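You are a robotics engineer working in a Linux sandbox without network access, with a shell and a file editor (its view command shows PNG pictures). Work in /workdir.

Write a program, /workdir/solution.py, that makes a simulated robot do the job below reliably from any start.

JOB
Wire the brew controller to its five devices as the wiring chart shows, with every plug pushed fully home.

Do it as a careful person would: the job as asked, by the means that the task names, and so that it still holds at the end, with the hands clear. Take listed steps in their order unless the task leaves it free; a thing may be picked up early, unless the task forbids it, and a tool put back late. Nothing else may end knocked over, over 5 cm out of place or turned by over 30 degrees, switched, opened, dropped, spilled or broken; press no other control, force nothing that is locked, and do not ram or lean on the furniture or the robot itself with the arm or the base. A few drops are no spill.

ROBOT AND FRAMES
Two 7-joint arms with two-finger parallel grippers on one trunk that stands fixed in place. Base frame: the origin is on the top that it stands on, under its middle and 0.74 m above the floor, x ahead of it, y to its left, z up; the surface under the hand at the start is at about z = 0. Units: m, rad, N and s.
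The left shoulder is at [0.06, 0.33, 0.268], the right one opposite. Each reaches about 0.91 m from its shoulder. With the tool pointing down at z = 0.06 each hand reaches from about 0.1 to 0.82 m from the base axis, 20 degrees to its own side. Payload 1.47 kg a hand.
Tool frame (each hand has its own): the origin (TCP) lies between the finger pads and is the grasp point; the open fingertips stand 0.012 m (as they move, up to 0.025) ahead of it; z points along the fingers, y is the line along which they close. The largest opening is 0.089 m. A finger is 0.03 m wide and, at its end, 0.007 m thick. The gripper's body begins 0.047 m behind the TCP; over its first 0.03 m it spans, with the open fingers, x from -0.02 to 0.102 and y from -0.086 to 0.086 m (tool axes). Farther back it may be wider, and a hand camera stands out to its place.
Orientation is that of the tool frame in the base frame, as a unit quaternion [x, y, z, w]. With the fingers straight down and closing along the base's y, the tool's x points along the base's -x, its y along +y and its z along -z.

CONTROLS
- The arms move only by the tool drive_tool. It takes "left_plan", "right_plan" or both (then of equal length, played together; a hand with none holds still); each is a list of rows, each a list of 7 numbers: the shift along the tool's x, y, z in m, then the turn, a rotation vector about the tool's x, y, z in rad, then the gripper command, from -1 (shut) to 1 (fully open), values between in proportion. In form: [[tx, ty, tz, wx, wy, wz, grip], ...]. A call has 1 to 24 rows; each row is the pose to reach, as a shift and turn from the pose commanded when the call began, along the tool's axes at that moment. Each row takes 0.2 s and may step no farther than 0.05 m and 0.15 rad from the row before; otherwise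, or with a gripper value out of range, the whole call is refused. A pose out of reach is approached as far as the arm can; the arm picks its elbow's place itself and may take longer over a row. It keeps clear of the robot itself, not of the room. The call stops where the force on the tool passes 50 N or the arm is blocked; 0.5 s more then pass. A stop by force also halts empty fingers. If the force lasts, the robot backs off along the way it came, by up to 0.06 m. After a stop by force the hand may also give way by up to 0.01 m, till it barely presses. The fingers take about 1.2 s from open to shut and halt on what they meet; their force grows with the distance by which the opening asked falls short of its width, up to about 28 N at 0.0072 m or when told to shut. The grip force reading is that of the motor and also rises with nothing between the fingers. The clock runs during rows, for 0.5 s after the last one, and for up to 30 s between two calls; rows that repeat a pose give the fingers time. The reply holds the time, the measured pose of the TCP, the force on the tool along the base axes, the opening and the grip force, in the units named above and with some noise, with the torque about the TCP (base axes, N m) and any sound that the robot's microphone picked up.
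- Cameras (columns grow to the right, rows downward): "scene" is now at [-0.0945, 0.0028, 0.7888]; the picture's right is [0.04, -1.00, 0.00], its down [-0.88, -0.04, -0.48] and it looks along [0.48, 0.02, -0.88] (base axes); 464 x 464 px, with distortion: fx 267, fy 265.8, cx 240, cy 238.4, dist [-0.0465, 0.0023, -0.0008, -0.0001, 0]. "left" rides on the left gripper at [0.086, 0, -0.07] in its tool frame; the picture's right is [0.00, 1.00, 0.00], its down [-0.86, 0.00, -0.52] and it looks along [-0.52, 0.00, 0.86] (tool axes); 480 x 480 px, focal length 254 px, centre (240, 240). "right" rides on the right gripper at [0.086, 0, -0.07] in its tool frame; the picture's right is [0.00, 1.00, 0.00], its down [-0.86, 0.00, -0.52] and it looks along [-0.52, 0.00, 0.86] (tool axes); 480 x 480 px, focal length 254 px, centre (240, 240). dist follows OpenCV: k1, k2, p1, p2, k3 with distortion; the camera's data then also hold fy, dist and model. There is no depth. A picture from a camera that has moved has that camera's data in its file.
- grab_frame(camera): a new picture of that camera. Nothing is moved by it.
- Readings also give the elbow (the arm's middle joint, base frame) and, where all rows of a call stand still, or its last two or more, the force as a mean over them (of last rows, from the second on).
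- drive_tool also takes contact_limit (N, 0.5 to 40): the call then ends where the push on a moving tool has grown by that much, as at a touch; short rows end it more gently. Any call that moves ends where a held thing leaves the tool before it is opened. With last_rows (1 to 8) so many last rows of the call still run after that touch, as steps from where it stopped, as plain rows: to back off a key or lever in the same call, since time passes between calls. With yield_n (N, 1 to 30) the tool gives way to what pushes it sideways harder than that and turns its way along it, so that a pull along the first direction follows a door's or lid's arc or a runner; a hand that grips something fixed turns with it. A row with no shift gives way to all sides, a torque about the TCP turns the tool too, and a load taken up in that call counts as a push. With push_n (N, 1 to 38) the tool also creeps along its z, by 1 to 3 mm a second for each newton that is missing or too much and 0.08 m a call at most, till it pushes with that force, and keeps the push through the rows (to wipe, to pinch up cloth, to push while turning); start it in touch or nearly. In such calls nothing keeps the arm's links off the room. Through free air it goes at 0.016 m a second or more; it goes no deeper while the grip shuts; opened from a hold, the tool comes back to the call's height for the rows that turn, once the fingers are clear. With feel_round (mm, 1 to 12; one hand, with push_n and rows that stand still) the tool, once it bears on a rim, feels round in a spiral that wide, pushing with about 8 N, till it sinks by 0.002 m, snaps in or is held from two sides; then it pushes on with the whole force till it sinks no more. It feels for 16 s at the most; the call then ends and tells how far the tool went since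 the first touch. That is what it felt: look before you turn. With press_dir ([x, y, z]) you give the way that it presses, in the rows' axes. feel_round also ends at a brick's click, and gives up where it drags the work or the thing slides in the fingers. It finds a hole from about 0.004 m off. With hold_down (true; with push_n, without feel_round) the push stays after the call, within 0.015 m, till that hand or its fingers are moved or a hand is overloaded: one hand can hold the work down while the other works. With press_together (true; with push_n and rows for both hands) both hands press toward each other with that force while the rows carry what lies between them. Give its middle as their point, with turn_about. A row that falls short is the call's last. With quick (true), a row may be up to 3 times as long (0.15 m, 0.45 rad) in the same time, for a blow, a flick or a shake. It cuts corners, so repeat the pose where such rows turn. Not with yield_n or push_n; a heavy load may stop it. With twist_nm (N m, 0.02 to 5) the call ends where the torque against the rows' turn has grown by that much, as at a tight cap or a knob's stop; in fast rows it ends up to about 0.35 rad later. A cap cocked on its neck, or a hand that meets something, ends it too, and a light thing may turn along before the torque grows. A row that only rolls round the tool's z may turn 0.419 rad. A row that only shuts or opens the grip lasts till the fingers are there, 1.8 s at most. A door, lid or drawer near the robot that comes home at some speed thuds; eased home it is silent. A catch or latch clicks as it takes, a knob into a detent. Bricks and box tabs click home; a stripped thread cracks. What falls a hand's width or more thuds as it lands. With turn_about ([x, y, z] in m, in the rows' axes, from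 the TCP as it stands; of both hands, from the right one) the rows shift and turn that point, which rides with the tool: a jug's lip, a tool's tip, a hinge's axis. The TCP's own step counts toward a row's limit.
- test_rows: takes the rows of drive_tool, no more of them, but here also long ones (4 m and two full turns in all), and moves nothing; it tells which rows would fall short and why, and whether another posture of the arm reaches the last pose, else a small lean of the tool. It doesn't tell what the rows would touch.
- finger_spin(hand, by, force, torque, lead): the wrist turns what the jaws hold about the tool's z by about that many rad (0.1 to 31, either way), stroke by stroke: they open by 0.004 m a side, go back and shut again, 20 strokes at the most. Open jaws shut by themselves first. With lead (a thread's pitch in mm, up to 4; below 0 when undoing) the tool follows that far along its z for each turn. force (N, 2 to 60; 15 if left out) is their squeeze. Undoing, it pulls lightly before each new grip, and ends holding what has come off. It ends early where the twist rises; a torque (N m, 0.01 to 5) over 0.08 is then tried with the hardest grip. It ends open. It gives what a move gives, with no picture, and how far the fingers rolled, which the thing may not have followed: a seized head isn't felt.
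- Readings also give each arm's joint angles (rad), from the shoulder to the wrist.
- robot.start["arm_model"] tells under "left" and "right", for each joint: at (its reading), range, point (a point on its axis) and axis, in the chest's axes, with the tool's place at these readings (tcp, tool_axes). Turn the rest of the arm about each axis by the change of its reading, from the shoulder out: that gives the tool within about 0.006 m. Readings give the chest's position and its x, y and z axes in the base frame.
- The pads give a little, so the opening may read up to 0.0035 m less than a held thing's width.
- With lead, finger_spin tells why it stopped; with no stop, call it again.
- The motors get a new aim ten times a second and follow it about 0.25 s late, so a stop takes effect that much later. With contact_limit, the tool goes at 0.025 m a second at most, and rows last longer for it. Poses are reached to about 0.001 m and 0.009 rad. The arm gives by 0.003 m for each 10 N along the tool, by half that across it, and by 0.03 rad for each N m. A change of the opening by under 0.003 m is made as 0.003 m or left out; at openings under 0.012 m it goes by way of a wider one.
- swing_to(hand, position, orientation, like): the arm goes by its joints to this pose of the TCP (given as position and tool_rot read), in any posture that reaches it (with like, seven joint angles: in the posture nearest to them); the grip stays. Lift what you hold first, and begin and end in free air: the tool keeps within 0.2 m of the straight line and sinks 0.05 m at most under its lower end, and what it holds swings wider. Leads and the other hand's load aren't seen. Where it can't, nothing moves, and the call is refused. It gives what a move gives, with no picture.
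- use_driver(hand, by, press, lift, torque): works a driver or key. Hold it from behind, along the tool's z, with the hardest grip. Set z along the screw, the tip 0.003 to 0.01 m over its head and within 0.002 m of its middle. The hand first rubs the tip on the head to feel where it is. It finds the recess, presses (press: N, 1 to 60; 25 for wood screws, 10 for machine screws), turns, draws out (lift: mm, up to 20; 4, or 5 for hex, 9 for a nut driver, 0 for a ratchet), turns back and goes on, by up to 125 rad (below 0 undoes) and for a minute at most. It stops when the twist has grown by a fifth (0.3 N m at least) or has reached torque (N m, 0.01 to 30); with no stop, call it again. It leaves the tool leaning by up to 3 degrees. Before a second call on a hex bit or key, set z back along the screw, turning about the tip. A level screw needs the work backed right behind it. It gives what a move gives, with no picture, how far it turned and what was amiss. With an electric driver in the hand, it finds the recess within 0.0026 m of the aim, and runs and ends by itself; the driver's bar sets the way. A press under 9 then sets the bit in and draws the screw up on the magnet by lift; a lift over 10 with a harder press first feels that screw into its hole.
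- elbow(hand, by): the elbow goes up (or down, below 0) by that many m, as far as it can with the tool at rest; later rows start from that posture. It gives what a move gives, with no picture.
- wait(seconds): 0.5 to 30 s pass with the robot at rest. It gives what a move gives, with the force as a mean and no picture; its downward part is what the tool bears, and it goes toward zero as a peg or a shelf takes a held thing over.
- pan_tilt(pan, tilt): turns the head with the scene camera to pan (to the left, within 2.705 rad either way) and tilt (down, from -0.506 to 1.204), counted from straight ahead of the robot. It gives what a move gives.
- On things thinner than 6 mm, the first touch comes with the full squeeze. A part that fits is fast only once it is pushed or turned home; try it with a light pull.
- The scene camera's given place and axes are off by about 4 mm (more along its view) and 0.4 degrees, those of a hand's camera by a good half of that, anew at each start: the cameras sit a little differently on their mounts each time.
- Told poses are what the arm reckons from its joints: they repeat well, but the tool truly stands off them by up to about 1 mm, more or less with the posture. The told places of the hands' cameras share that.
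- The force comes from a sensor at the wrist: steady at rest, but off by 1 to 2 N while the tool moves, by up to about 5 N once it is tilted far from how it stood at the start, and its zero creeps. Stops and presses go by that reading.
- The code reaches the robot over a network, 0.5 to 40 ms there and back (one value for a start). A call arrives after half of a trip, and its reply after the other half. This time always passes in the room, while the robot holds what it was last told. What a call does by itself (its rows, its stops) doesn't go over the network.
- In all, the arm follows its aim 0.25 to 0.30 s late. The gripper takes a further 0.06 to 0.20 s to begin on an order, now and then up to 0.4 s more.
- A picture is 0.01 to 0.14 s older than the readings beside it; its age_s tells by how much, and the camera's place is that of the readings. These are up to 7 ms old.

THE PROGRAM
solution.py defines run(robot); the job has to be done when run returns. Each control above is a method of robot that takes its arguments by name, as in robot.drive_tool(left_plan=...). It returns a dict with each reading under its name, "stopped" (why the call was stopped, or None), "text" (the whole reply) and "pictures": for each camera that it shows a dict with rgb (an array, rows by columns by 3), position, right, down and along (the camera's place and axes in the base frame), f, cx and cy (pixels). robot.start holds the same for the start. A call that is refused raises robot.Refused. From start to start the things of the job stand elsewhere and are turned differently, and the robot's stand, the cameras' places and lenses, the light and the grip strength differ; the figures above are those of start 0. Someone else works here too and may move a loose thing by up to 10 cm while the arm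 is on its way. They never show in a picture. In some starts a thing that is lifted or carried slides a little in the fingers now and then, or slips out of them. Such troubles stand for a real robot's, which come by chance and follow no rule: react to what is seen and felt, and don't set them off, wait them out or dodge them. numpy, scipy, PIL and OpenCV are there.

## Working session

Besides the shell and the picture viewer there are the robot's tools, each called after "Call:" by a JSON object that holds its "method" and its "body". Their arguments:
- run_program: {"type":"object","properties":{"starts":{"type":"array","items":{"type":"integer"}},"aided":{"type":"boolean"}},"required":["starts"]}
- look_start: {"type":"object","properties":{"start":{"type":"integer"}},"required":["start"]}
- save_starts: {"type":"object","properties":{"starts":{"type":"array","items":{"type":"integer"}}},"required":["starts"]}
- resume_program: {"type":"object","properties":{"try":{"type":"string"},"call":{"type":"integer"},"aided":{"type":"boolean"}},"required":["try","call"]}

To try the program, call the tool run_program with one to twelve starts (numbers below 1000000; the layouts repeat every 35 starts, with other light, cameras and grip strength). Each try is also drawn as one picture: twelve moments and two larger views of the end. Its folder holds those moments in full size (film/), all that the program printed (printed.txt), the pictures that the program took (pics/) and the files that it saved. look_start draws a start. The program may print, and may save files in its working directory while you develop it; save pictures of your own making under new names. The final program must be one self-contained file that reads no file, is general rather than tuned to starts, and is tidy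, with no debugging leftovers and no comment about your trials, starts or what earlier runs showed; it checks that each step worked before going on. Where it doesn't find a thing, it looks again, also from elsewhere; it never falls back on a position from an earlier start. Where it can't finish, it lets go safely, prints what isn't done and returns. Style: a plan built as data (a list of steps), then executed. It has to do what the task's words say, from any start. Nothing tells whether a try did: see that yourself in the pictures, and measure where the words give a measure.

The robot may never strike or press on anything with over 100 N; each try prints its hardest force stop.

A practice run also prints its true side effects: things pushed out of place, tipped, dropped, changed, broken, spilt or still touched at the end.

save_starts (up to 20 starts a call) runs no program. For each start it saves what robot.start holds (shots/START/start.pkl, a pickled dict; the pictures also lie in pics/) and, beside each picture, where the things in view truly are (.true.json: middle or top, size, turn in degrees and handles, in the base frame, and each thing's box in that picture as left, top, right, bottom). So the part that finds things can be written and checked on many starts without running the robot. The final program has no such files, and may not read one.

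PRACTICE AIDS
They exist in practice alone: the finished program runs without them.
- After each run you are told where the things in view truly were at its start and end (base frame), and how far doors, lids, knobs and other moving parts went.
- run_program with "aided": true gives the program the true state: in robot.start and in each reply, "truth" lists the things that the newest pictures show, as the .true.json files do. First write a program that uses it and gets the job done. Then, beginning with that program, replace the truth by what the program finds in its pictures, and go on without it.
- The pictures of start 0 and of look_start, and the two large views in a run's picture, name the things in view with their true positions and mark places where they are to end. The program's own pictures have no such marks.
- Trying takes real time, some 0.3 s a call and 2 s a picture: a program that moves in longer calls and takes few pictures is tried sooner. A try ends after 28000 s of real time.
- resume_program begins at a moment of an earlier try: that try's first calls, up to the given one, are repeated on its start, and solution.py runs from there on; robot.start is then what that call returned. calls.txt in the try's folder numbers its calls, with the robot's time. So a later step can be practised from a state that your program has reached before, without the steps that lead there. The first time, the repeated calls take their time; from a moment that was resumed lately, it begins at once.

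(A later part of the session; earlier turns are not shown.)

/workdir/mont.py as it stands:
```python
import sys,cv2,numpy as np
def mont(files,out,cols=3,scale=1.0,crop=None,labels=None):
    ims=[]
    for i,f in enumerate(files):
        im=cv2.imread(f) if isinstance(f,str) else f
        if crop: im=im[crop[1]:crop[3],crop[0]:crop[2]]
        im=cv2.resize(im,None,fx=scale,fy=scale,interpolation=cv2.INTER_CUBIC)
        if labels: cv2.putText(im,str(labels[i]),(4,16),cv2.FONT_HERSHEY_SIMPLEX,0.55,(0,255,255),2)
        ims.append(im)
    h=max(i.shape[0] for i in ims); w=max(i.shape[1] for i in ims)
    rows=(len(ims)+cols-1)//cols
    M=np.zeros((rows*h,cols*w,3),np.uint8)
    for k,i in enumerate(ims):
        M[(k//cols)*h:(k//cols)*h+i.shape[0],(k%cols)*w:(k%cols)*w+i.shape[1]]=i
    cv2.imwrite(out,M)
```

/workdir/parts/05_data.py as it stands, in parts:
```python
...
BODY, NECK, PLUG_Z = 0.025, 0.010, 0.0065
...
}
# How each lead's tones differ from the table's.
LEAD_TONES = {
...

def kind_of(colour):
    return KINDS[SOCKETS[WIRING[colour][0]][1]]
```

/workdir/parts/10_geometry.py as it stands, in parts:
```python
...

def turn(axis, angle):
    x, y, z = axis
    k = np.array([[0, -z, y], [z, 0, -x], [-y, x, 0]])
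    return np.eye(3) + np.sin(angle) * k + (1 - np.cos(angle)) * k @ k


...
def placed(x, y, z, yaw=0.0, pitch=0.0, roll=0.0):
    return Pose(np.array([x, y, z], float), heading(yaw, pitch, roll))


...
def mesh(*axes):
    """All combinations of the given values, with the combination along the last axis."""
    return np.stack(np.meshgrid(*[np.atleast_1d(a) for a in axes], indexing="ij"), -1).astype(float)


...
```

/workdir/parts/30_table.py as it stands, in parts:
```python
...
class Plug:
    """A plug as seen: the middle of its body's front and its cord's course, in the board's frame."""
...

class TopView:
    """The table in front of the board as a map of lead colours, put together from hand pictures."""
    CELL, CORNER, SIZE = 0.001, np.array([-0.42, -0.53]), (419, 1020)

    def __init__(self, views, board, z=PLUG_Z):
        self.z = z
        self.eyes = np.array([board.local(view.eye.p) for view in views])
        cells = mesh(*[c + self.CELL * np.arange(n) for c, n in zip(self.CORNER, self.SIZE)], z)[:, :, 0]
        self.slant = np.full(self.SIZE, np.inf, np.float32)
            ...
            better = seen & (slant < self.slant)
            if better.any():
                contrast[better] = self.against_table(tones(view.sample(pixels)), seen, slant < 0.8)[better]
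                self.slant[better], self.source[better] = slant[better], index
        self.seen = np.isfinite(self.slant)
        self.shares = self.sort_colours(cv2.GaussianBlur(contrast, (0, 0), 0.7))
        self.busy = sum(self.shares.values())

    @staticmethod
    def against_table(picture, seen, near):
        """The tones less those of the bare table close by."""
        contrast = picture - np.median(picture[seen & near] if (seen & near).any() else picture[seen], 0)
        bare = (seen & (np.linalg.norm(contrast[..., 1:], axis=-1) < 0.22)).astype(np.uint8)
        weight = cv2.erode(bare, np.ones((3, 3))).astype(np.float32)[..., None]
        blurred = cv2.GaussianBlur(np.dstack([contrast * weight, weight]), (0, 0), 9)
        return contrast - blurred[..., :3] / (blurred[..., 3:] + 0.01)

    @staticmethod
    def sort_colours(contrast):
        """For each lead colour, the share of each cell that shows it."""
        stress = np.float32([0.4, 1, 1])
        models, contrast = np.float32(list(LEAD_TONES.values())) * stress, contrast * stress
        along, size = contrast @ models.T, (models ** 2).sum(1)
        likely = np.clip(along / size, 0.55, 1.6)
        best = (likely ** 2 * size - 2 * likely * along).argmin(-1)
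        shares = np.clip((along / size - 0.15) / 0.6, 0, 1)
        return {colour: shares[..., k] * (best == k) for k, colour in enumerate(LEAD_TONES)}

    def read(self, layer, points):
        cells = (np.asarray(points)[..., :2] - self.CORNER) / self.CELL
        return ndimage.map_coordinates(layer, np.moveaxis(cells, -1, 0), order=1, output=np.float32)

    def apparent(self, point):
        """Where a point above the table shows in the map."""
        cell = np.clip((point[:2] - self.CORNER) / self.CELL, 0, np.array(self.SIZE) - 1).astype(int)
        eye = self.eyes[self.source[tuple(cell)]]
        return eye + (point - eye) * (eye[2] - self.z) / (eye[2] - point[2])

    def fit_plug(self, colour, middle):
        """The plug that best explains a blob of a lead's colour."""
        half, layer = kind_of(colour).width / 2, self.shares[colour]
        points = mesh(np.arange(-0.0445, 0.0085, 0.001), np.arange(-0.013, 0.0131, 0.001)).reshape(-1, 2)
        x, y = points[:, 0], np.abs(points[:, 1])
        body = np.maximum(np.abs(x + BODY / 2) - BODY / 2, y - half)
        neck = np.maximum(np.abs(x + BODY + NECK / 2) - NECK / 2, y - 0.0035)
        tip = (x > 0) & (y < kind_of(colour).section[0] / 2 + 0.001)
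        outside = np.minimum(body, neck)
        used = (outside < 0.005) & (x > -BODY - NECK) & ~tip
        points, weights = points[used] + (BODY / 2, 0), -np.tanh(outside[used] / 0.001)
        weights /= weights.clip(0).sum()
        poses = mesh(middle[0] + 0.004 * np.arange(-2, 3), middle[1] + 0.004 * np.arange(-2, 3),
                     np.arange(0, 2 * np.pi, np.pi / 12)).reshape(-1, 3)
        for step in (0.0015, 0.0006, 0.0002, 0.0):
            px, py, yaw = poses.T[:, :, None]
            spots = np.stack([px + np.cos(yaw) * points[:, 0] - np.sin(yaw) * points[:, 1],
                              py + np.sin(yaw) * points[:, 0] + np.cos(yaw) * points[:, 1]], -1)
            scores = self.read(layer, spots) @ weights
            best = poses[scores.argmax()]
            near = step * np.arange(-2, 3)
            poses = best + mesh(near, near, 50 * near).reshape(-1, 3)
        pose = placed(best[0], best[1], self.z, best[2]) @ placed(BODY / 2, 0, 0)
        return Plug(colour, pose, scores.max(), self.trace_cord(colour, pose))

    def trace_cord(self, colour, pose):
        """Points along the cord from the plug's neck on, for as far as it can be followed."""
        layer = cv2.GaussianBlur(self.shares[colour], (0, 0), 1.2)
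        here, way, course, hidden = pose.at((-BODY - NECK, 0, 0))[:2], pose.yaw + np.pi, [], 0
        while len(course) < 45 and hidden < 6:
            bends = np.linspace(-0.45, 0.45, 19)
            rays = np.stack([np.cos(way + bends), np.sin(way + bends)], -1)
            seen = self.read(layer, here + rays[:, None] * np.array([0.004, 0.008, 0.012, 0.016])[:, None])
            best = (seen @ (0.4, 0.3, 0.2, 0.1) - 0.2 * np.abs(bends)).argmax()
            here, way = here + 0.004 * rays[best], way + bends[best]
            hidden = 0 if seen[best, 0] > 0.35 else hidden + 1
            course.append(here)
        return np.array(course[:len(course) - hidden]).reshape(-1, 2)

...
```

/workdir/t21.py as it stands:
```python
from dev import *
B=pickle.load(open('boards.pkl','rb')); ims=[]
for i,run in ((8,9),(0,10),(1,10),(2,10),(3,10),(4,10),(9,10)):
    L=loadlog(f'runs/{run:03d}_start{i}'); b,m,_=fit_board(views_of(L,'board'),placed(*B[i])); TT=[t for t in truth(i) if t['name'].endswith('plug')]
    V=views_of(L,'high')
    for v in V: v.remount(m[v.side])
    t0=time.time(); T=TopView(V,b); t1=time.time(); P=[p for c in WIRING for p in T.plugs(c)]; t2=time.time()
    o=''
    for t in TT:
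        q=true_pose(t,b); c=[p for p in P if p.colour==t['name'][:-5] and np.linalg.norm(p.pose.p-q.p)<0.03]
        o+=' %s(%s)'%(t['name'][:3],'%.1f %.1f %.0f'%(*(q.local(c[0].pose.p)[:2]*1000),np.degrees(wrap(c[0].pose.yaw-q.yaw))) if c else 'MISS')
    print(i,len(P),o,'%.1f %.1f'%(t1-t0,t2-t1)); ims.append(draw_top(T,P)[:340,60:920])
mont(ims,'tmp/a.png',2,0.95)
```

View /workdir/tmp/a.png

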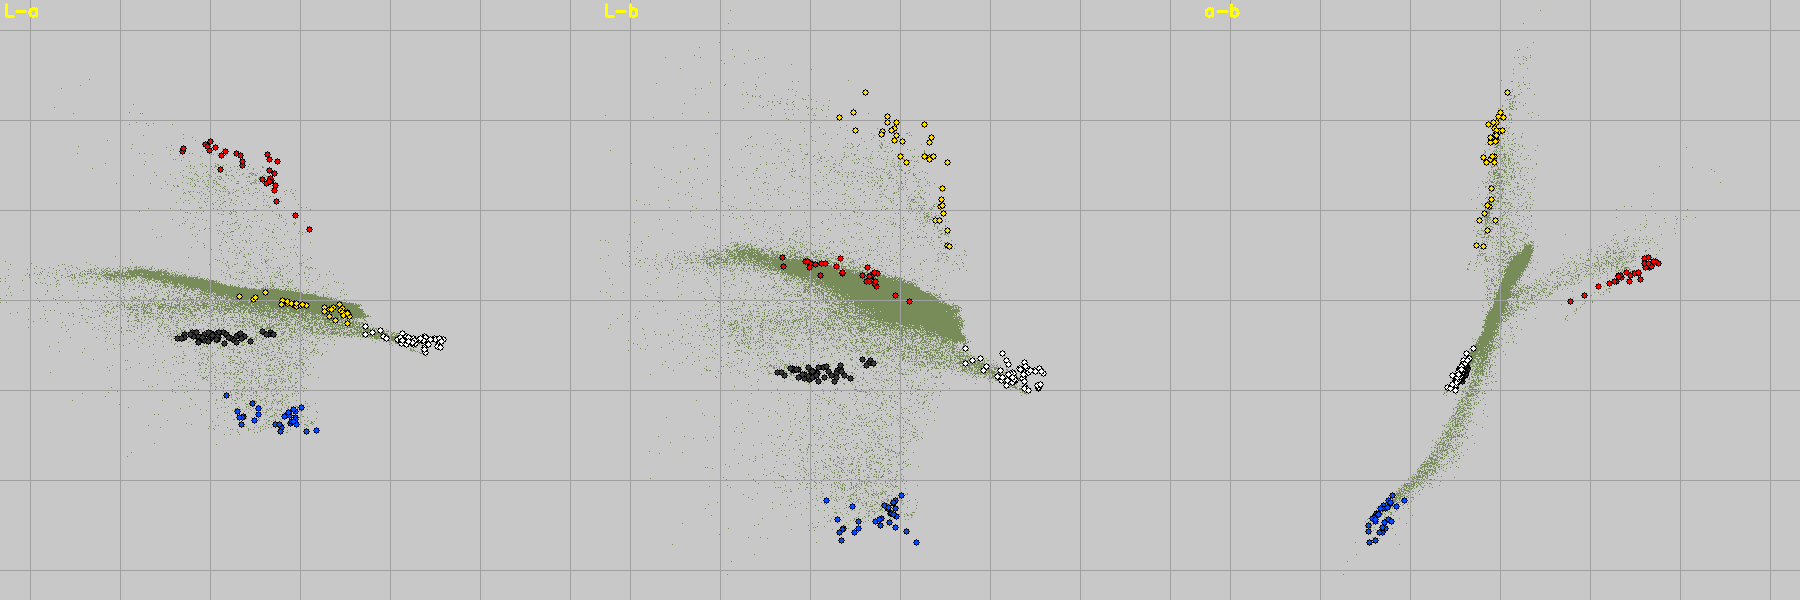

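```bash
cd /workdir && cat > edit.py <<'EOF'
def sub(f,*pairs):
    s=open(f).read()
    for a,b in pairs:
        assert s.count(a)==1,(f,a,s.count(a))
        s=s.replace(a,b)
    open(f,'w').write(s)
def between(f,a,b,new):
    s=open(f).read(); i=s.index(a); j=s.index(b,i) if b else len(s)
    open(f,'w').write(s[:i]+new+s[j:])
EOF
python - <<'EOF'
from edit import *
between('parts/05_data.py','# How each lead','\n\ndef kind_of','')
between('parts/30_table.py','    @staticmethod\n    def against_table','    def read(','''    @staticmethod
    def against_table(picture, seen, near):
        """The tones less those of the bare table close by, as brightness, hue and fullness of colour."""
        contrast = picture - np.median(picture[seen & near] if (seen & near).any() else picture[seen], 0)
        light, redness, warmth = np.moveaxis(contrast, -1, 0)
        contrast = np.dstack([light, redness - 0.5 * warmth, warmth + 0.3 * light])
        bare = seen & np.all(np.abs(contrast[..., 1:]) < (0.09, 0.22), -1) & (warmth > -0.26)
        weight = cv2.erode(bare.astype(np.uint8), np.ones((3, 3))).astype(np.float32)[..., None]
        blurred = cv2.GaussianBlur(np.dstack([contrast * weight, weight]), (0, 0), 9)
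        return contrast - blurred[..., :3] / (blurred[..., 3:] + 0.01)

    @staticmethod
    def sort_colours(contrast):
        """For each lead colour, the share of each cell that shows it."""
        light, hue, full = np.moveaxis(contrast, -1, 0)
        blue = cv2.dilate(ramp(-full - 0.25 * np.abs(light), 0.58, 0.72), np.ones((5, 5)))
        return {"red": ramp(hue, 0.12, 0.38),
                "yellow": ramp(np.minimum(-2 * hue, full), 0.14, 0.44),
                "blue": ramp(-full, 0.3, 0.95) * blue,
                "black": ramp(-full, 0.14, 0.36) * ramp(-light, -0.02, 0.1) * (1 - blue),
                "white": ramp(np.minimum(light, 0.4 * light - 1.3 * full), 0.14, 0.4) * (1 - blue)}

''')
between('parts/30_table.py','    def fit_plug','    def trace_cord','''    def fit_plug(self, colour, middle):
        """The plug that best explains a blob of a lead's colour; its cord tells which way round it lies."""
        def best_of(poses):
            x, y, yaw = poses.reshape(-1, 3).T[:, :, None]
            spots = np.stack([x + np.cos(yaw) * points[:, 0] - np.sin(yaw) * points[:, 1],
                              y + np.sin(yaw) * points[:, 0] + np.cos(yaw) * points[:, 1]], -1)
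            scores = self.read(self.shares[colour], spots) @ weights
            return poses.reshape(-1, 3)[scores.argmax()], scores.max()

        points, weights = outline(kind_of(colour))
        near, options = np.arange(-2, 3), []
        rough = best_of((*middle, 0) + mesh(0.003 * near, 0.003 * near, np.arange(24) * np.pi / 12))[0]
        for best in (rough, rough + (0, 0, np.pi)):
            for step in (0.002, 0.0008, 0.0003):
                best, score = best_of(best + step * mesh(near, near, 40 * near))
            pose = placed(best[0], best[1], self.z, best[2]) @ placed(BODY / 2, 0, 0)
            options.append(Plug(colour, pose, score, self.trace_cord(colour, pose)))
        return max(options, key=lambda plug: plug.score + 0.02 * min(len(plug.cord), 10))

''')
sub('parts/30_table.py',('class TopView:','''def outline(kind):
    """Points round the middle of a plug's body, weighted up inside it and down outside."""
    points = mesh(np.arange(-0.022, 0.018, 0.001), np.arange(-0.013, 0.0131, 0.001)).reshape(-1, 2)
    x, y = points[:, 0], np.abs(points[:, 1])
    outside = np.minimum(np.maximum(np.abs(x) - BODY / 2, y - kind.width / 2), np.maximum(x, y - 0.0035))
    used = (outside < 0.004) & ~((x > BODY / 2) & (y < kind.section[0] / 2 + 0.001))
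    weights = (-np.tanh(outside / 0.001) * np.where(y < 0.003, 0.3, 1.0))[used]
    return points[used], weights / weights.clip(0).sum()


class TopView:'''))
sub('parts/10_geometry.py',('def turn(axis','def ramp(value, low, high):\n    return np.clip((value - low) / (high - low), 0, 1)\n\n\ndef turn(axis'))
EOF
python t21.py
```

```text
8 10  red(-1.0 1.4 1) red(-0.6 0.8 -1) bla(-0.2 0.5 -2) bla(0.5 1.3 -0) blu(0.9 -0.3 -2) blu(-3.7 1.7 0) whi(1.5 -0.3 -1) whi(1.1 0.1 -1) yel(-0.3 0.9 1) yel(0.3 -0.2 0) 0.6 1.2
0 10  red(0.6 -0.7 0) red(0.7 -1.3 -1) bla(0.8 -1.2 -1) bla(0.8 -0.3 2) blu(-5.0 -0.8 1) blu(1.2 -0.8 1) whi(1.2 -1.4 -2) whi(3.0 1.5 2) yel(0.6 0.4 1) yel(0.4 -0.6 -1) 0.5 1.1
1 10  red(-0.9 -0.2 1) red(0.4 0.7 1) bla(0.2 -1.7 -4) bla(1.4 -0.6 -4) blu(-0.1 0.1 1) blu(2.9 0.3 1) whi(2.2 -0.3 -0) whi(3.1 2.1 2) yel(2.0 -0.4 -0) yel(1.8 -0.1 -1) 0.5 1.2
2 10  red(0.4 0.6 1) red(0.9 -0.2 -0) bla(-1.1 0.2 -0) bla(-1.6 -0.9 -3) blu(2.6 -0.4 1) blu(2.7 -1.4 -3) whi(3.3 1.0 0) whi(2.8 2.7 2) yel(MISS) yel(-5.9 0.9 1) 0.5 1.3
3 10  red(1.5 0.8 -1) red(1.3 0.4 -1) bla(0.4 0.2 -0) bla(1.1 -1.0 -2) blu(0.8 1.3 2) blu(0.9 1.1 0) whi(1.0 0.4 -0) whi(1.5 -0.2 -2) yel(1.3 -0.9 -1) yel(MISS) 0.5 1.4
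4 9  red(MISS) red(-16.4 -2.9 -3) bla(2.8 -2.0 -1) bla(1.0 -0.7 2) blu(-4.4 -1.8 1) blu(-2.4 -1.7 1) whi(2.5 2.1 5) whi(2.0 0.3 1) yel(-8.6 2.0 9) yel(1.9 -1.6 0) 0.5 1.2
9 10  red(-11.0 -6.9 -13) red(1.9 1.7 2) bla(0.5 -0.2 -1) bla(1.0 0.7 1) blu(1.6 1.3 1) blu(2.4 1.0 0) whi(1.3 -1.8 -3) whi(3.1 2.0 1) yel(-7.3 0.7 -0) yel(-11.6 3.4 4) 0.4 1.3
```

View /workdir/tmp/a.png

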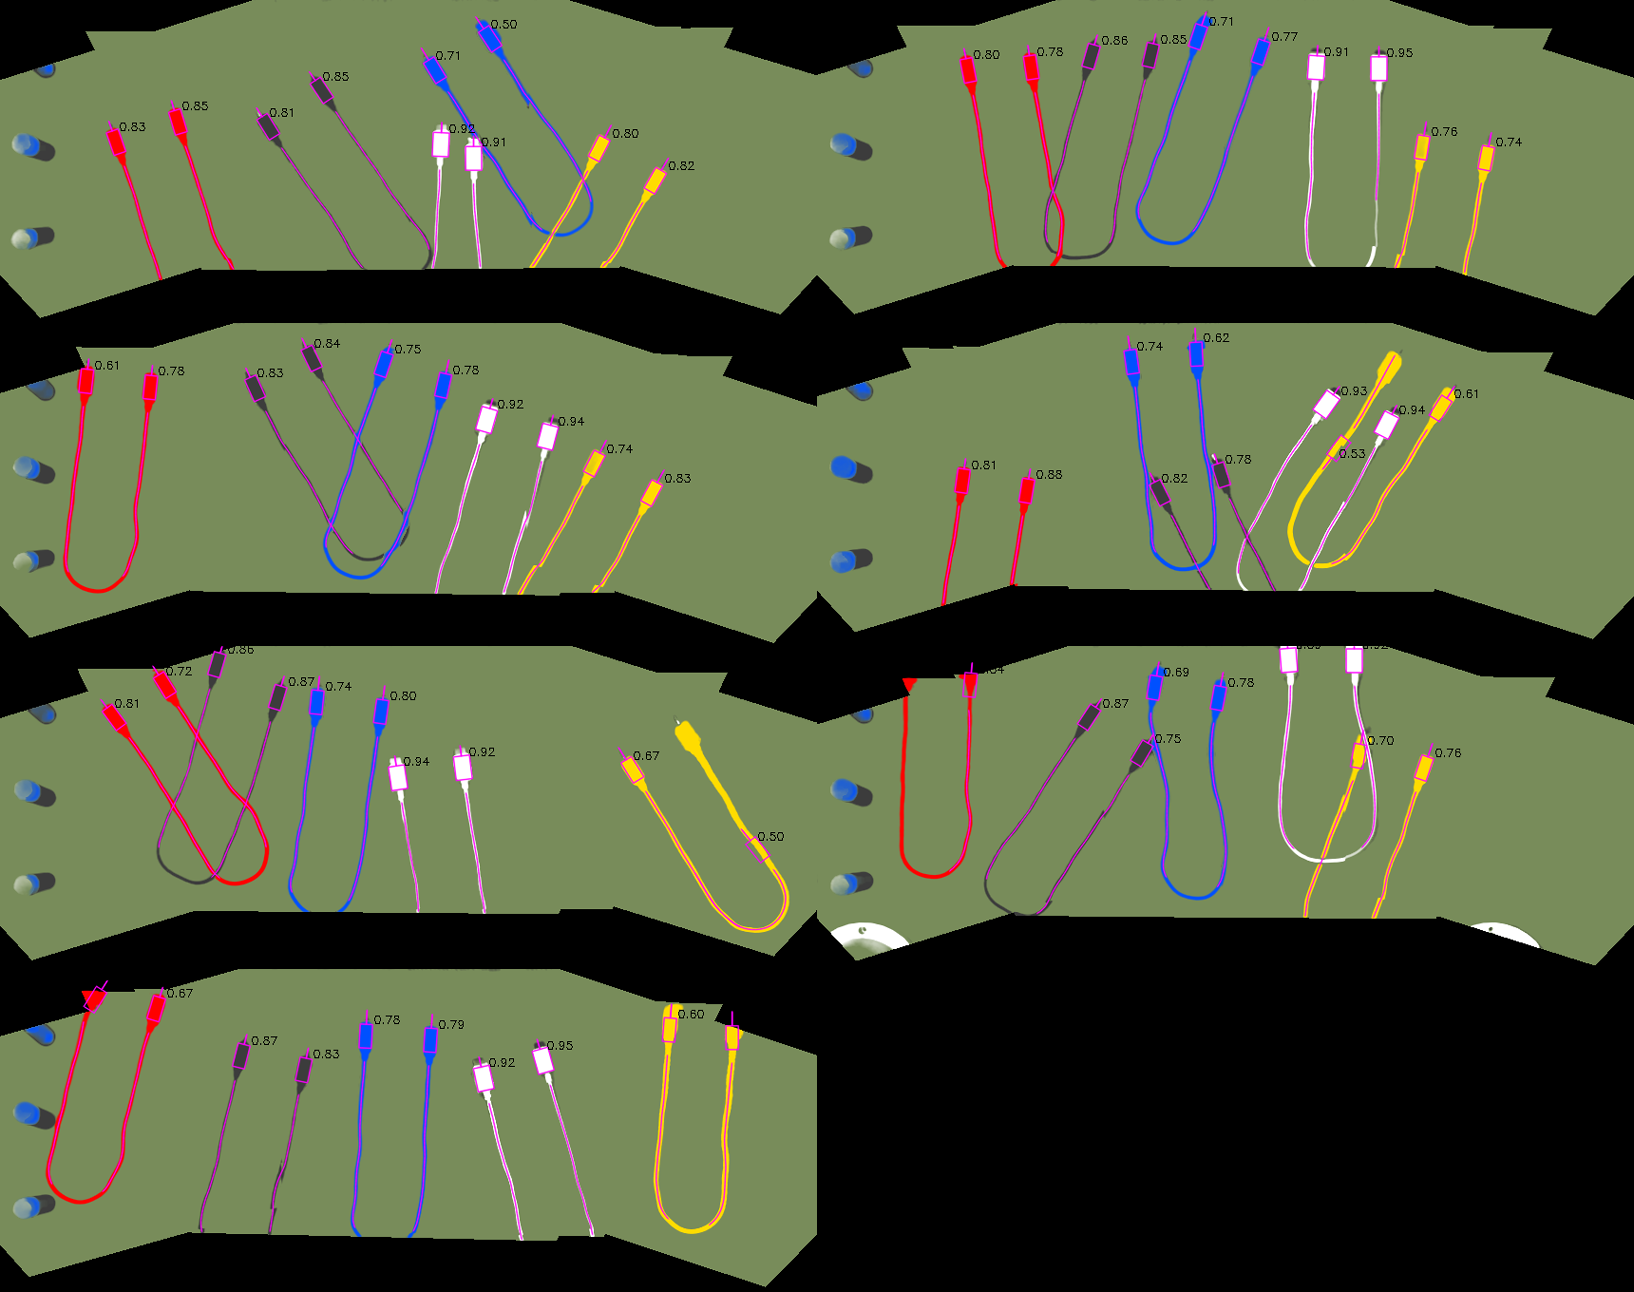

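```bash
cd /workdir && ls -la . parts devparts runs | head -120 && cat build.sh && wc -l parts/*.py devparts/*.py dev.py
```

```text
.:
total 184
drwxr-xr-x 10 agent agent  4096 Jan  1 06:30 .
drwxr-xr-x 22 root  root   4096 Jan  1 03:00 ..
drwxr-xr-x  2 agent agent  4096 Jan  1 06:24 __pycache__
-rw-r--r--  1 agent agent  1336 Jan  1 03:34 base.py
-rw-r--r--  1 agent agent  1202 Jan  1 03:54 boards.pkl
-rwxr-xr-x  1 agent agent   328 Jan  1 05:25 build.sh
-rw-r--r--  1 agent agent  2649 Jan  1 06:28 dev.py
drwxr-xr-x  2 agent agent  4096 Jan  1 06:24 devparts
-rw-r--r--  1 agent agent   289 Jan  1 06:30 edit.py
-rw-r--r--  1 agent agent  1304 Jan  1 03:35 geo.py
-rw-r--r--  1 agent agent  1165 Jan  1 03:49 kin.py
-rw-r--r--  1 agent agent   721 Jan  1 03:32 mont.py
drwxr-xr-x  2 agent agent  4096 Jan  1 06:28 parts
drwxr-xr-x  2 agent agent  4096 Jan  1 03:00 pics
drwxr-xr-x 18 agent agent  4096 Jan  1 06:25 runs
drwxr-xr-x 22 agent agent  4096 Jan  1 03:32 shots
-rw-r--r--  1 agent agent 24205 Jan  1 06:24 solution.py
drwxr-xr-x  3 agent agent  4096 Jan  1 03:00 start0
-rw-r--r--  1 agent agent   960 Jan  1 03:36 t1.py
-rw-r--r--  1 agent agent   697 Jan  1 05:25 t10.py
-rw-r--r--  1 agent agent   359 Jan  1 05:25 t11.py
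-rw-r--r--  1 agent agent   872 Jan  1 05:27 t12.py
-rw-r--r--  1 agent agent   470 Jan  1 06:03 t13.py
-rw-r--r--  1 agent agent   821 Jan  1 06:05 t14.py
-rw-r--r--  1 agent agent   407 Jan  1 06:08 t15.py
-rw-r--r--  1 agent agent  2668 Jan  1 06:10 t16.py
-rw-r--r--  1 agent agent   256 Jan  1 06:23 t17.py
-rw-r--r--  1 agent agent   308 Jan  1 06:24 t18.py
-rw-r--r--  1 agent agent   647 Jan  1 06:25 t19.py
-rw-r--r--  1 agent agent   667 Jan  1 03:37 t2.py
-rw-r--r--  1 agent agent  1839 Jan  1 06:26 t20.py
-rw-r--r--  1 agent agent   847 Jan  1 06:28 t21.py
-rw-r--r--  1 agent agent  1789 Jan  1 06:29 t22.py
-rw-r--r--  1 agent agent   670 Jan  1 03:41 t3.py
-rw-r--r--  1 agent agent  1039 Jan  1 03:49 t4.py
-rw-r--r--  1 agent agent   878 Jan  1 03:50 t5.py
-rw-r--r--  1 agent agent   857 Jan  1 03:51 t6.py
-rw-r--r--  1 agent agent   376 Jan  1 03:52 t7.py
-rw-r--r--  1 agent agent  1200 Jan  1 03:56 t8.py
-rw-r--r--  1 agent agent   609 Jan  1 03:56 t9.py
drwxr-xr-x  2 agent agent  4096 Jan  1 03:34 tmp

devparts:
total 28
drwxr-xr-x  2 agent agent 4096 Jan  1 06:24 .
drwxr-xr-x 10 agent agent 4096 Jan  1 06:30 ..
-rw-r--r--  1 agent agent 5426 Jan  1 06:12 aided1.py
-rw-r--r--  1 agent agent 1248 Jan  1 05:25 recorder.py
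-rw-r--r--  1 agent agent  550 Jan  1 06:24 shape.py
-rw-r--r--  1 agent agent 2133 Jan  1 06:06 survey.py

parts:
total 56
drwxr-xr-x  2 agent agent 4096 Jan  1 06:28 .
drwxr-xr-x 10 agent agent 4096 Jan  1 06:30 ..
-rw-r--r--  1 agent agent  292 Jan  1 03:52 00_head.py
-rw-r--r--  1 agent agent 1543 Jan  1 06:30 05_data.py
-rw-r--r--  1 agent agent 4386 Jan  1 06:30 10_geometry.py
-rw-r--r--  1 agent agent 2956 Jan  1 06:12 20_board.py
-rw-r--r--  1 agent agent 2564 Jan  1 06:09 25_holes.py
-rw-r--r--  1 agent agent 7232 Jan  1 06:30 30_table.py
-rw-r--r--  1 agent agent 6074 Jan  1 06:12 50_chain.py
-rw-r--r--  1 agent agent 4786 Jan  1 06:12 55_arm.py

runs:
total 72
drwxr-xr-x 18 agent agent 4096 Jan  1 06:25 .
drwxr-xr-x 10 agent agent 4096 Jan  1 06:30 ..
drwxr-xr-x  3 agent agent 4096 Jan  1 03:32 002_start12
drwxr-xr-x  4 agent agent 4096 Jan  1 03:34 003_start12
drwxr-xr-x  4 agent agent 4096 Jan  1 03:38 004_start12
drwxr-xr-x  4 agent agent 4096 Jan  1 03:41 005_start12
drwxr-xr-x  4 agent agent 4096 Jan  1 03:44 006_start12
drwxr-xr-x  4 agent agent 4096 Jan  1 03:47 007_start12
drwxr-xr-x  4 agent agent 4096 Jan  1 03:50 008_start12
drwxr-xr-x  4 agent agent 4096 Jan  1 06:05 009_start8
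drwxr-xr-x  4 agent agent 4096 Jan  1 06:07 010_start0
drwxr-xr-x  4 agent agent 4096 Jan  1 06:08 010_start1
drwxr-xr-x  4 agent agent 4096 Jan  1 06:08 010_start2
drwxr-xr-x  4 agent agent 4096 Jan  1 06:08 010_start3
drwxr-xr-x  4 agent agent 4096 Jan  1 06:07 010_start4
drwxr-xr-x  4 agent agent 4096 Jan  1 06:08 010_start9
drwxr-xr-x  4 agent agent 4096 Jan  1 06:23 011_start0
drwxr-xr-x  4 agent agent 4096 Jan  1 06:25 012_start2
#!/bin/bash
# build.sh [experiment.py]  : dev build with recorder;  build.sh final : clean build
cd /workdir
if [ "$1" = final ]; then cat parts/*.py > solution.py
else cat parts/*.py devparts/recorder.py $@ > solution.py; echo -e "\nrun = recorded(run)" >> solution.py; fi
python -m py_compile solution.py && wc -l solution.py
   10 parts/00_head.py
   45 parts/05_data.py
  122 parts/10_geometry.py
   60 parts/20_board.py
   47 parts/25_holes.py
  127 parts/30_table.py
  123 parts/50_chain.py
  106 parts/55_arm.py
   82 devparts/aided1.py
   33 devparts/recorder.py
   13 devparts/shape.py
   35 devparts/survey.py
   43 dev.py
  846 total
```

```bash
cd /workdir && cat parts/00_head.py parts/05_data.py parts/10_geometry.py parts/20_board.py parts/25_holes.py
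```

```text
"""Wires the brew controller to its five devices, one plug after the other."""
from dataclasses import dataclass
from itertools import permutations

import cv2
import numpy as np
from scipy import ndimage
from scipy.optimize import least_squares
from scipy.spatial.transform import Rotation

WIDEST = 0.089
FINGER_ROW = 258
HAND_CORNERS = [(0, 0.05, -0.02), (0, -0.05, -0.02), (-0.11, 0, 0.05), (0.02, 0.086, 0.047), (0.02, -0.086, 0.047)]
REST = {"left": [-0.35, -0.45, 0.1, 2.0, 0.05, 1.6, -2.6], "right": [-0.15, -0.45, 0.2, 2.0, 0.1, 1.6, -2.6]}
RAISED = [0.1, -0.4, 0.5, 2.1]
SKYLINE = ([-0.02, 0.02, 0.07, 0.1, 0.24, 0.25], [0.07, 0.17, 0.17, 0.3, 0.3, 2.0])
WALL_Y = -0.555


@dataclass(frozen=True)
class Kind:
    """A kind of plug: the body's width, the metal tip's length and section, the socket's hole."""
    width: float
    tip: float
    section: tuple
    hole: tuple
    flat: bool = False


KINDS = {
    "barrel": Kind(0.013, 0.011, (0.0055, 0.0055), (0.0063, 0.0063)),
    "jack": Kind(0.013, 0.015, (0.0035, 0.0035), (0.0044, 0.0044)),
    "usb": Kind(0.017, 0.011, (0.012, 0.0045), (0.0135, 0.0056), flat=True),
}
BODY, NECK, PLUG_Z = 0.025, 0.010, 0.0065
SOCKET_Z = 0.0415
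SOCKETS = {
    "BATTERY": (0.290, "barrel"), "HEATER": (0.178, "barrel"),
    "controller HEAT": (0.074, "barrel"), "controller POWER": (0.037, "barrel"),
    "controller TEMP": (0.0, "jack"), "controller pH": (-0.037, "jack"), "controller FAN": (-0.074, "usb"),
    "FAN": (-0.152, "usb"), "TEMP": (-0.232, "jack"), "pH": (-0.302, "jack"),
}
WIRING = {
    "red": ("HEATER", "controller HEAT"),
    "black": ("BATTERY", "controller POWER"),
    "yellow": ("controller TEMP", "TEMP"),
    "blue": ("controller pH", "pH"),
    "white": ("controller FAN", "FAN"),
}


def kind_of(colour):
    return KINDS[SOCKETS[WIRING[colour][0]][1]]


# ---------------------------------------------------------------- geometry

# A hand's pose has the axes ahead, left and up when its fingers point down; DOWN turns them into the tool's.
DOWN = np.diag([-1.0, 1.0, -1.0])
UP = np.array([0.0, 0.0, 1.0])


def unit(v):
    return v / np.linalg.norm(v)


def wrap(angle):
    return (angle + np.pi) % (2 * np.pi) - np.pi


def ramp(value, low, high):
    return np.clip((value - low) / (high - low), 0, 1)


def turn(axis, angle):
    x, y, z = axis
    k = np.array([[0, -z, y], [z, 0, -x], [-y, x, 0]])
    return np.eye(3) + np.sin(angle) * k + (1 - np.cos(angle)) * k @ k


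def rotvec(rot):
    return Rotation.from_matrix(rot).as_rotvec()


def heading(yaw=0.0, pitch=0.0, roll=0.0):
    """Axes (ahead, left, up) of a thing turned by yaw, with its nose raised by pitch."""
    return turn(UP, yaw) @ turn((0, 1, 0), -pitch) @ turn((1, 0, 0), roll)


@dataclass
class Pose:
    p: np.ndarray
    rot: np.ndarray

    def __matmul__(self, other):
        return Pose(self.at(other.p), self.rot @ other.rot)

    def at(self, points):
        return self.p + np.asarray(points, float) @ self.rot.T

    def local(self, points):
        return (np.asarray(points, float) - self.p) @ self.rot

    def inverse(self):
        return Pose(-self.p @ self.rot, self.rot.T)

    def shifted(self, by):
        return Pose(self.p + by, self.rot)

    def at_height(self, z):
        return Pose(np.array([self.p[0], self.p[1], z]), self.rot)

    def towards(self, other, share):
        swing = Rotation.from_rotvec(share * rotvec(self.rot.T @ other.rot)).as_matrix()
        return Pose(self.p + share * (other.p - self.p), self.rot @ swing)

    def distance(self, other):
        return np.linalg.norm(other.p - self.p), np.linalg.norm(rotvec(self.rot.T @ other.rot))

    @property
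    def yaw(self):
        return np.arctan2(-self.rot[0, 1], self.rot[1, 1])


def placed(x, y, z, yaw=0.0, pitch=0.0, roll=0.0):
    return Pose(np.array([x, y, z], float), heading(yaw, pitch, roll))


class View:
    """One picture with the place of its camera; `mount` corrects the told place."""

    def __init__(self, picture, side=None, hand=None, mount=None):
        self.rgb = np.ascontiguousarray(picture["rgb"], np.float32)
        axes = np.array([picture[k] for k in ("right", "down", "along")], float).T
        self.told = Pose(np.array(picture["position"], float), Rotation.from_matrix(axes).as_matrix())
        self.focal = np.array([picture["f"], picture.get("fy", picture["f"])])
        self.centre = np.array([picture["cx"], picture["cy"]]) - 0.5
        self.dist = picture.get("dist")
        self.side, self.hand = side, hand
        self.remount(np.zeros(6) if mount is None else mount)

    def remount(self, mount):
        self.eye = self.told @ Pose(mount[:3], Rotation.from_rotvec(mount[3:6]).as_matrix())

    def project(self, points):
        local = self.eye.local(points)
        xy = local[..., :2] / np.maximum(local[..., 2:], 1e-3)
        if self.dist is not None:
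            k1, k2, p1, p2, k3 = self.dist
            x, y = np.clip(xy[..., 0], -2, 2), np.clip(xy[..., 1], -2, 2)
            r2 = x * x + y * y
            gain = 1 + r2 * (k1 + r2 * (k2 + r2 * k3))
            xy = np.stack([x * gain + 2 * p1 * x * y + p2 * (r2 + 2 * x * x),
                           y * gain + p1 * (r2 + 2 * y * y) + 2 * p2 * x * y], -1)
        return self.centre + self.focal * xy

    def shows(self, pixels, rim=2):
        size = np.array(self.rgb.shape[1::-1])
        return np.all((pixels >= rim) & (pixels <= size - 1 - rim), -1)

    def sample(self, pixels, image=None, method=cv2.INTER_LINEAR):
        """Values of the picture (or of a map of its size) at a 2-d array of pixels."""
        image = self.rgb if image is None else image
        return cv2.remap(image, pixels.astype(np.float32), None, method, borderMode=cv2.BORDER_REPLICATE)


def mesh(*axes):
    """All combinations of the given values, with the combination along the last axis."""
    return np.stack(np.meshgrid(*[np.atleast_1d(a) for a in axes], indexing="ij"), -1).astype(float)


def tones(rgb):
    """Log brightness, red against green and yellow against blue: shade changes only the first."""
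    r, g, b = np.moveaxis(np.log(np.asarray(rgb, np.float32) + 8), -1, 0)
    return np.stack([(r + g + b) / 3, r - g, (r + g) / 2 - b], -1)


# ---------------------------------------------------------------- finding the board

# Patches of the board's look: x from, x to, y middle, width, height, colour.
BOARD_LOOK = [
    (0.004, 0.080, 0.290, 0.054, 0.065, (45, 40, 36)),
    (0.002, 0.008, 0.178, 0.088, 0.064, (45, 72, 52)),
    (0.004, 0.086, 0.222, 0.004, 0.064, (45, 72, 52)),
    (0.004, 0.086, 0.134, 0.004, 0.064, (45, 72, 52)),
    (0.022, 0.074, 0.178, 0.054, 0.067, (120, 112, 105)),
    (0.003, 0.012, 0.000, 0.184, 0.073, (215, 205, 190)),
    (0.014, 0.066, 0.070, 0.044, 0.073, (215, 205, 190)),
    (0.014, 0.066, -0.070, 0.044, 0.073, (215, 205, 190)),
    (0.019, 0.045, 0.000, 0.082, 0.073, (34, 34, 30)),
    (0.012, 0.054, -0.152, 0.040, 0.070, (55, 50, 45)),
    (0.003, 0.020, -0.232, 0.042, 0.065, (195, 145, 25)),
    (0.003, 0.050, -0.302, 0.042, 0.065, (35, 58, 90)),
    (-0.030, -0.015, 0.000, 0.660, 0.000, (135, 92, 50)),
    (0.020, 0.060, 0.375, 0.030, 0.000, (150, 105, 58)),
    (0.020, 0.060, -0.400, 0.030, 0.000, (150, 105, 58)),
]


def board_match(views, poses):
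    """How well the board's look fits the pictures (-1 to 1), for each (x, y, yaw)."""
    points, colours = [], []
    for x0, x1, y, width, z, colour in BOARD_LOOK:
        along = np.linspace(x0, x1, 1 + int((x1 - x0) / 0.012 + 0.5))
        across = y + np.linspace(-0.5, 0.5, 2 + int(width / 0.015)) * width
        points.append(mesh(along, across, z).reshape(-1, 3))
        colours += [colour] * len(points[-1])
    points, model = np.concatenate(points), tones(colours) * (1, 2, 1.5)
    x, y, yaw = poses.T[:, :, None]
    world = np.stack([x + np.cos(yaw) * points[:, 0] - np.sin(yaw) * points[:, 1],
                      y + np.sin(yaw) * points[:, 0] + np.cos(yaw) * points[:, 1],
                      0 * x + points[:, 2]], -1)
    total, weight = 0.0, 0.5
    for view in views:
        pixels = view.project(world)
        seen = view.shows(pixels)[..., None]
        count = seen.sum(1, keepdims=True) + 1e-6
        a, b = [(v - (v * seen).sum(1, keepdims=True) / count) * seen
                for v in (tones(view.sample(pixels)) * (1, 2, 1.5), model[None])]
        share = count[:, 0, 0] / len(points)
        total += share * (a * b).sum((1, 2)) / np.sqrt((a * a).sum((1, 2)) * (b * b).sum((1, 2)) + 1e-6)
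        weight += share
    return total / weight


def find_board(views):
    """The board's frame, to a few millimetres, and the quality of the match."""
    poses = mesh(np.arange(0.3, 0.7, 0.016), np.arange(-0.32, 0.32, 0.016), np.arange(-0.24, 0.25, 0.08))
    poses = poses.reshape(-1, 3)
    for step in (0.008, 0.003, 0.001, 0.0):
        match = np.concatenate([board_match(views, part) for part in np.array_split(poses, 1 + len(poses) // 500)])
        best = poses[match.argmax()]
        near = np.arange(-3, 4) * step
        poses = best + mesh(near, near, 4 * near).reshape(-1, 3)
    return placed(best[0], best[1], 0.0, best[2]), match.max()


def socket_pose(board, socket):
    return board @ placed(0.0, SOCKETS[socket][0], SOCKET_Z)


def find_hole(view, board, socket, reach=0.009):
    """The pixel of a socket's hole, sought round the place where it should show, or None."""
    def ticks(half):
        return np.arange(-round(half / step), round(half / step) + 1) * step

    step, mouth, kind = 0.00025, socket_pose(board, socket), KINDS[SOCKETS[socket][1]]
    half = np.array(kind.hole) / 2
    spots = np.abs(mesh(ticks(half[0] + 0.003), ticks(half[1] + 0.003)))
    outside = (spots - half).max(-1) if kind.flat else np.linalg.norm(spots, axis=-1) - half[0]
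    template = np.tanh(outside / 0.0008).astype(np.float32)
    points = mouth.at(mesh(0, ticks(half[0] + 0.003 + reach), ticks(half[1] + 0.003 + reach))[0])
    patch = tones(view.sample(view.project(points), method=cv2.INTER_CUBIC).clip(0))[..., 0]
    match = cv2.matchTemplate(patch, template, cv2.TM_CCOEFF_NORMED)
    peak = np.array(np.unravel_index(match.argmax(), match.shape))
    if match.max() < 0.7 or np.any(peak == 0) or np.any(peak + 1 == match.shape):
        return None
    peak = np.array(ndimage.center_of_mass(np.maximum(match - match.max() + 0.05, 0)))
    pixel = view.project(mouth.at([0, *((peak - (len(match) - 1) / 2) * step)]))
    return pixel if view.shows(pixel, 12) and np.linalg.norm(mouth.p - view.eye.p) < 0.3 else None


def fit_board(views, board):
    """The board's frame and the errors of the hand cameras' mounts that together explain the holes seen."""
    sides = sorted({view.side for view in views})
    sightings = [(view, socket, find_hole(view, board, socket)) for view in views for socket in SOCKETS]
    sightings = [sighting for sighting in sightings if sighting[2] is not None]

    def unpack(x):
        return board @ placed(x[0], x[1], x[2], x[3]), dict(zip(sides, x[4:].reshape(-1, 6)))

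    def misses(x):
        frame, mounts = unpack(x)
        for view in views:
            view.remount(mounts[view.side])
        return np.array([view.project(socket_pose(frame, socket).p) - pixel for view, socket, pixel in sightings])

    spread = np.r_[0.02, 0.02, 0.0004, 0.05, np.tile([0.002, 0.002, 0.003, 0.004, 0.004, 0.004], len(sides))]
    fit = least_squares(lambda x: np.r_[misses(x).ravel() / 0.6, x / spread], 0 * spread,
                        x_scale=spread, loss="soft_l1", f_scale=2.0)
    good = np.linalg.norm(misses(fit.x), axis=1) < 2 if sightings else []
    return *unpack(fit.x), {(view.side, socket) for (view, socket, _), ok in zip(sightings, good) if ok}
```

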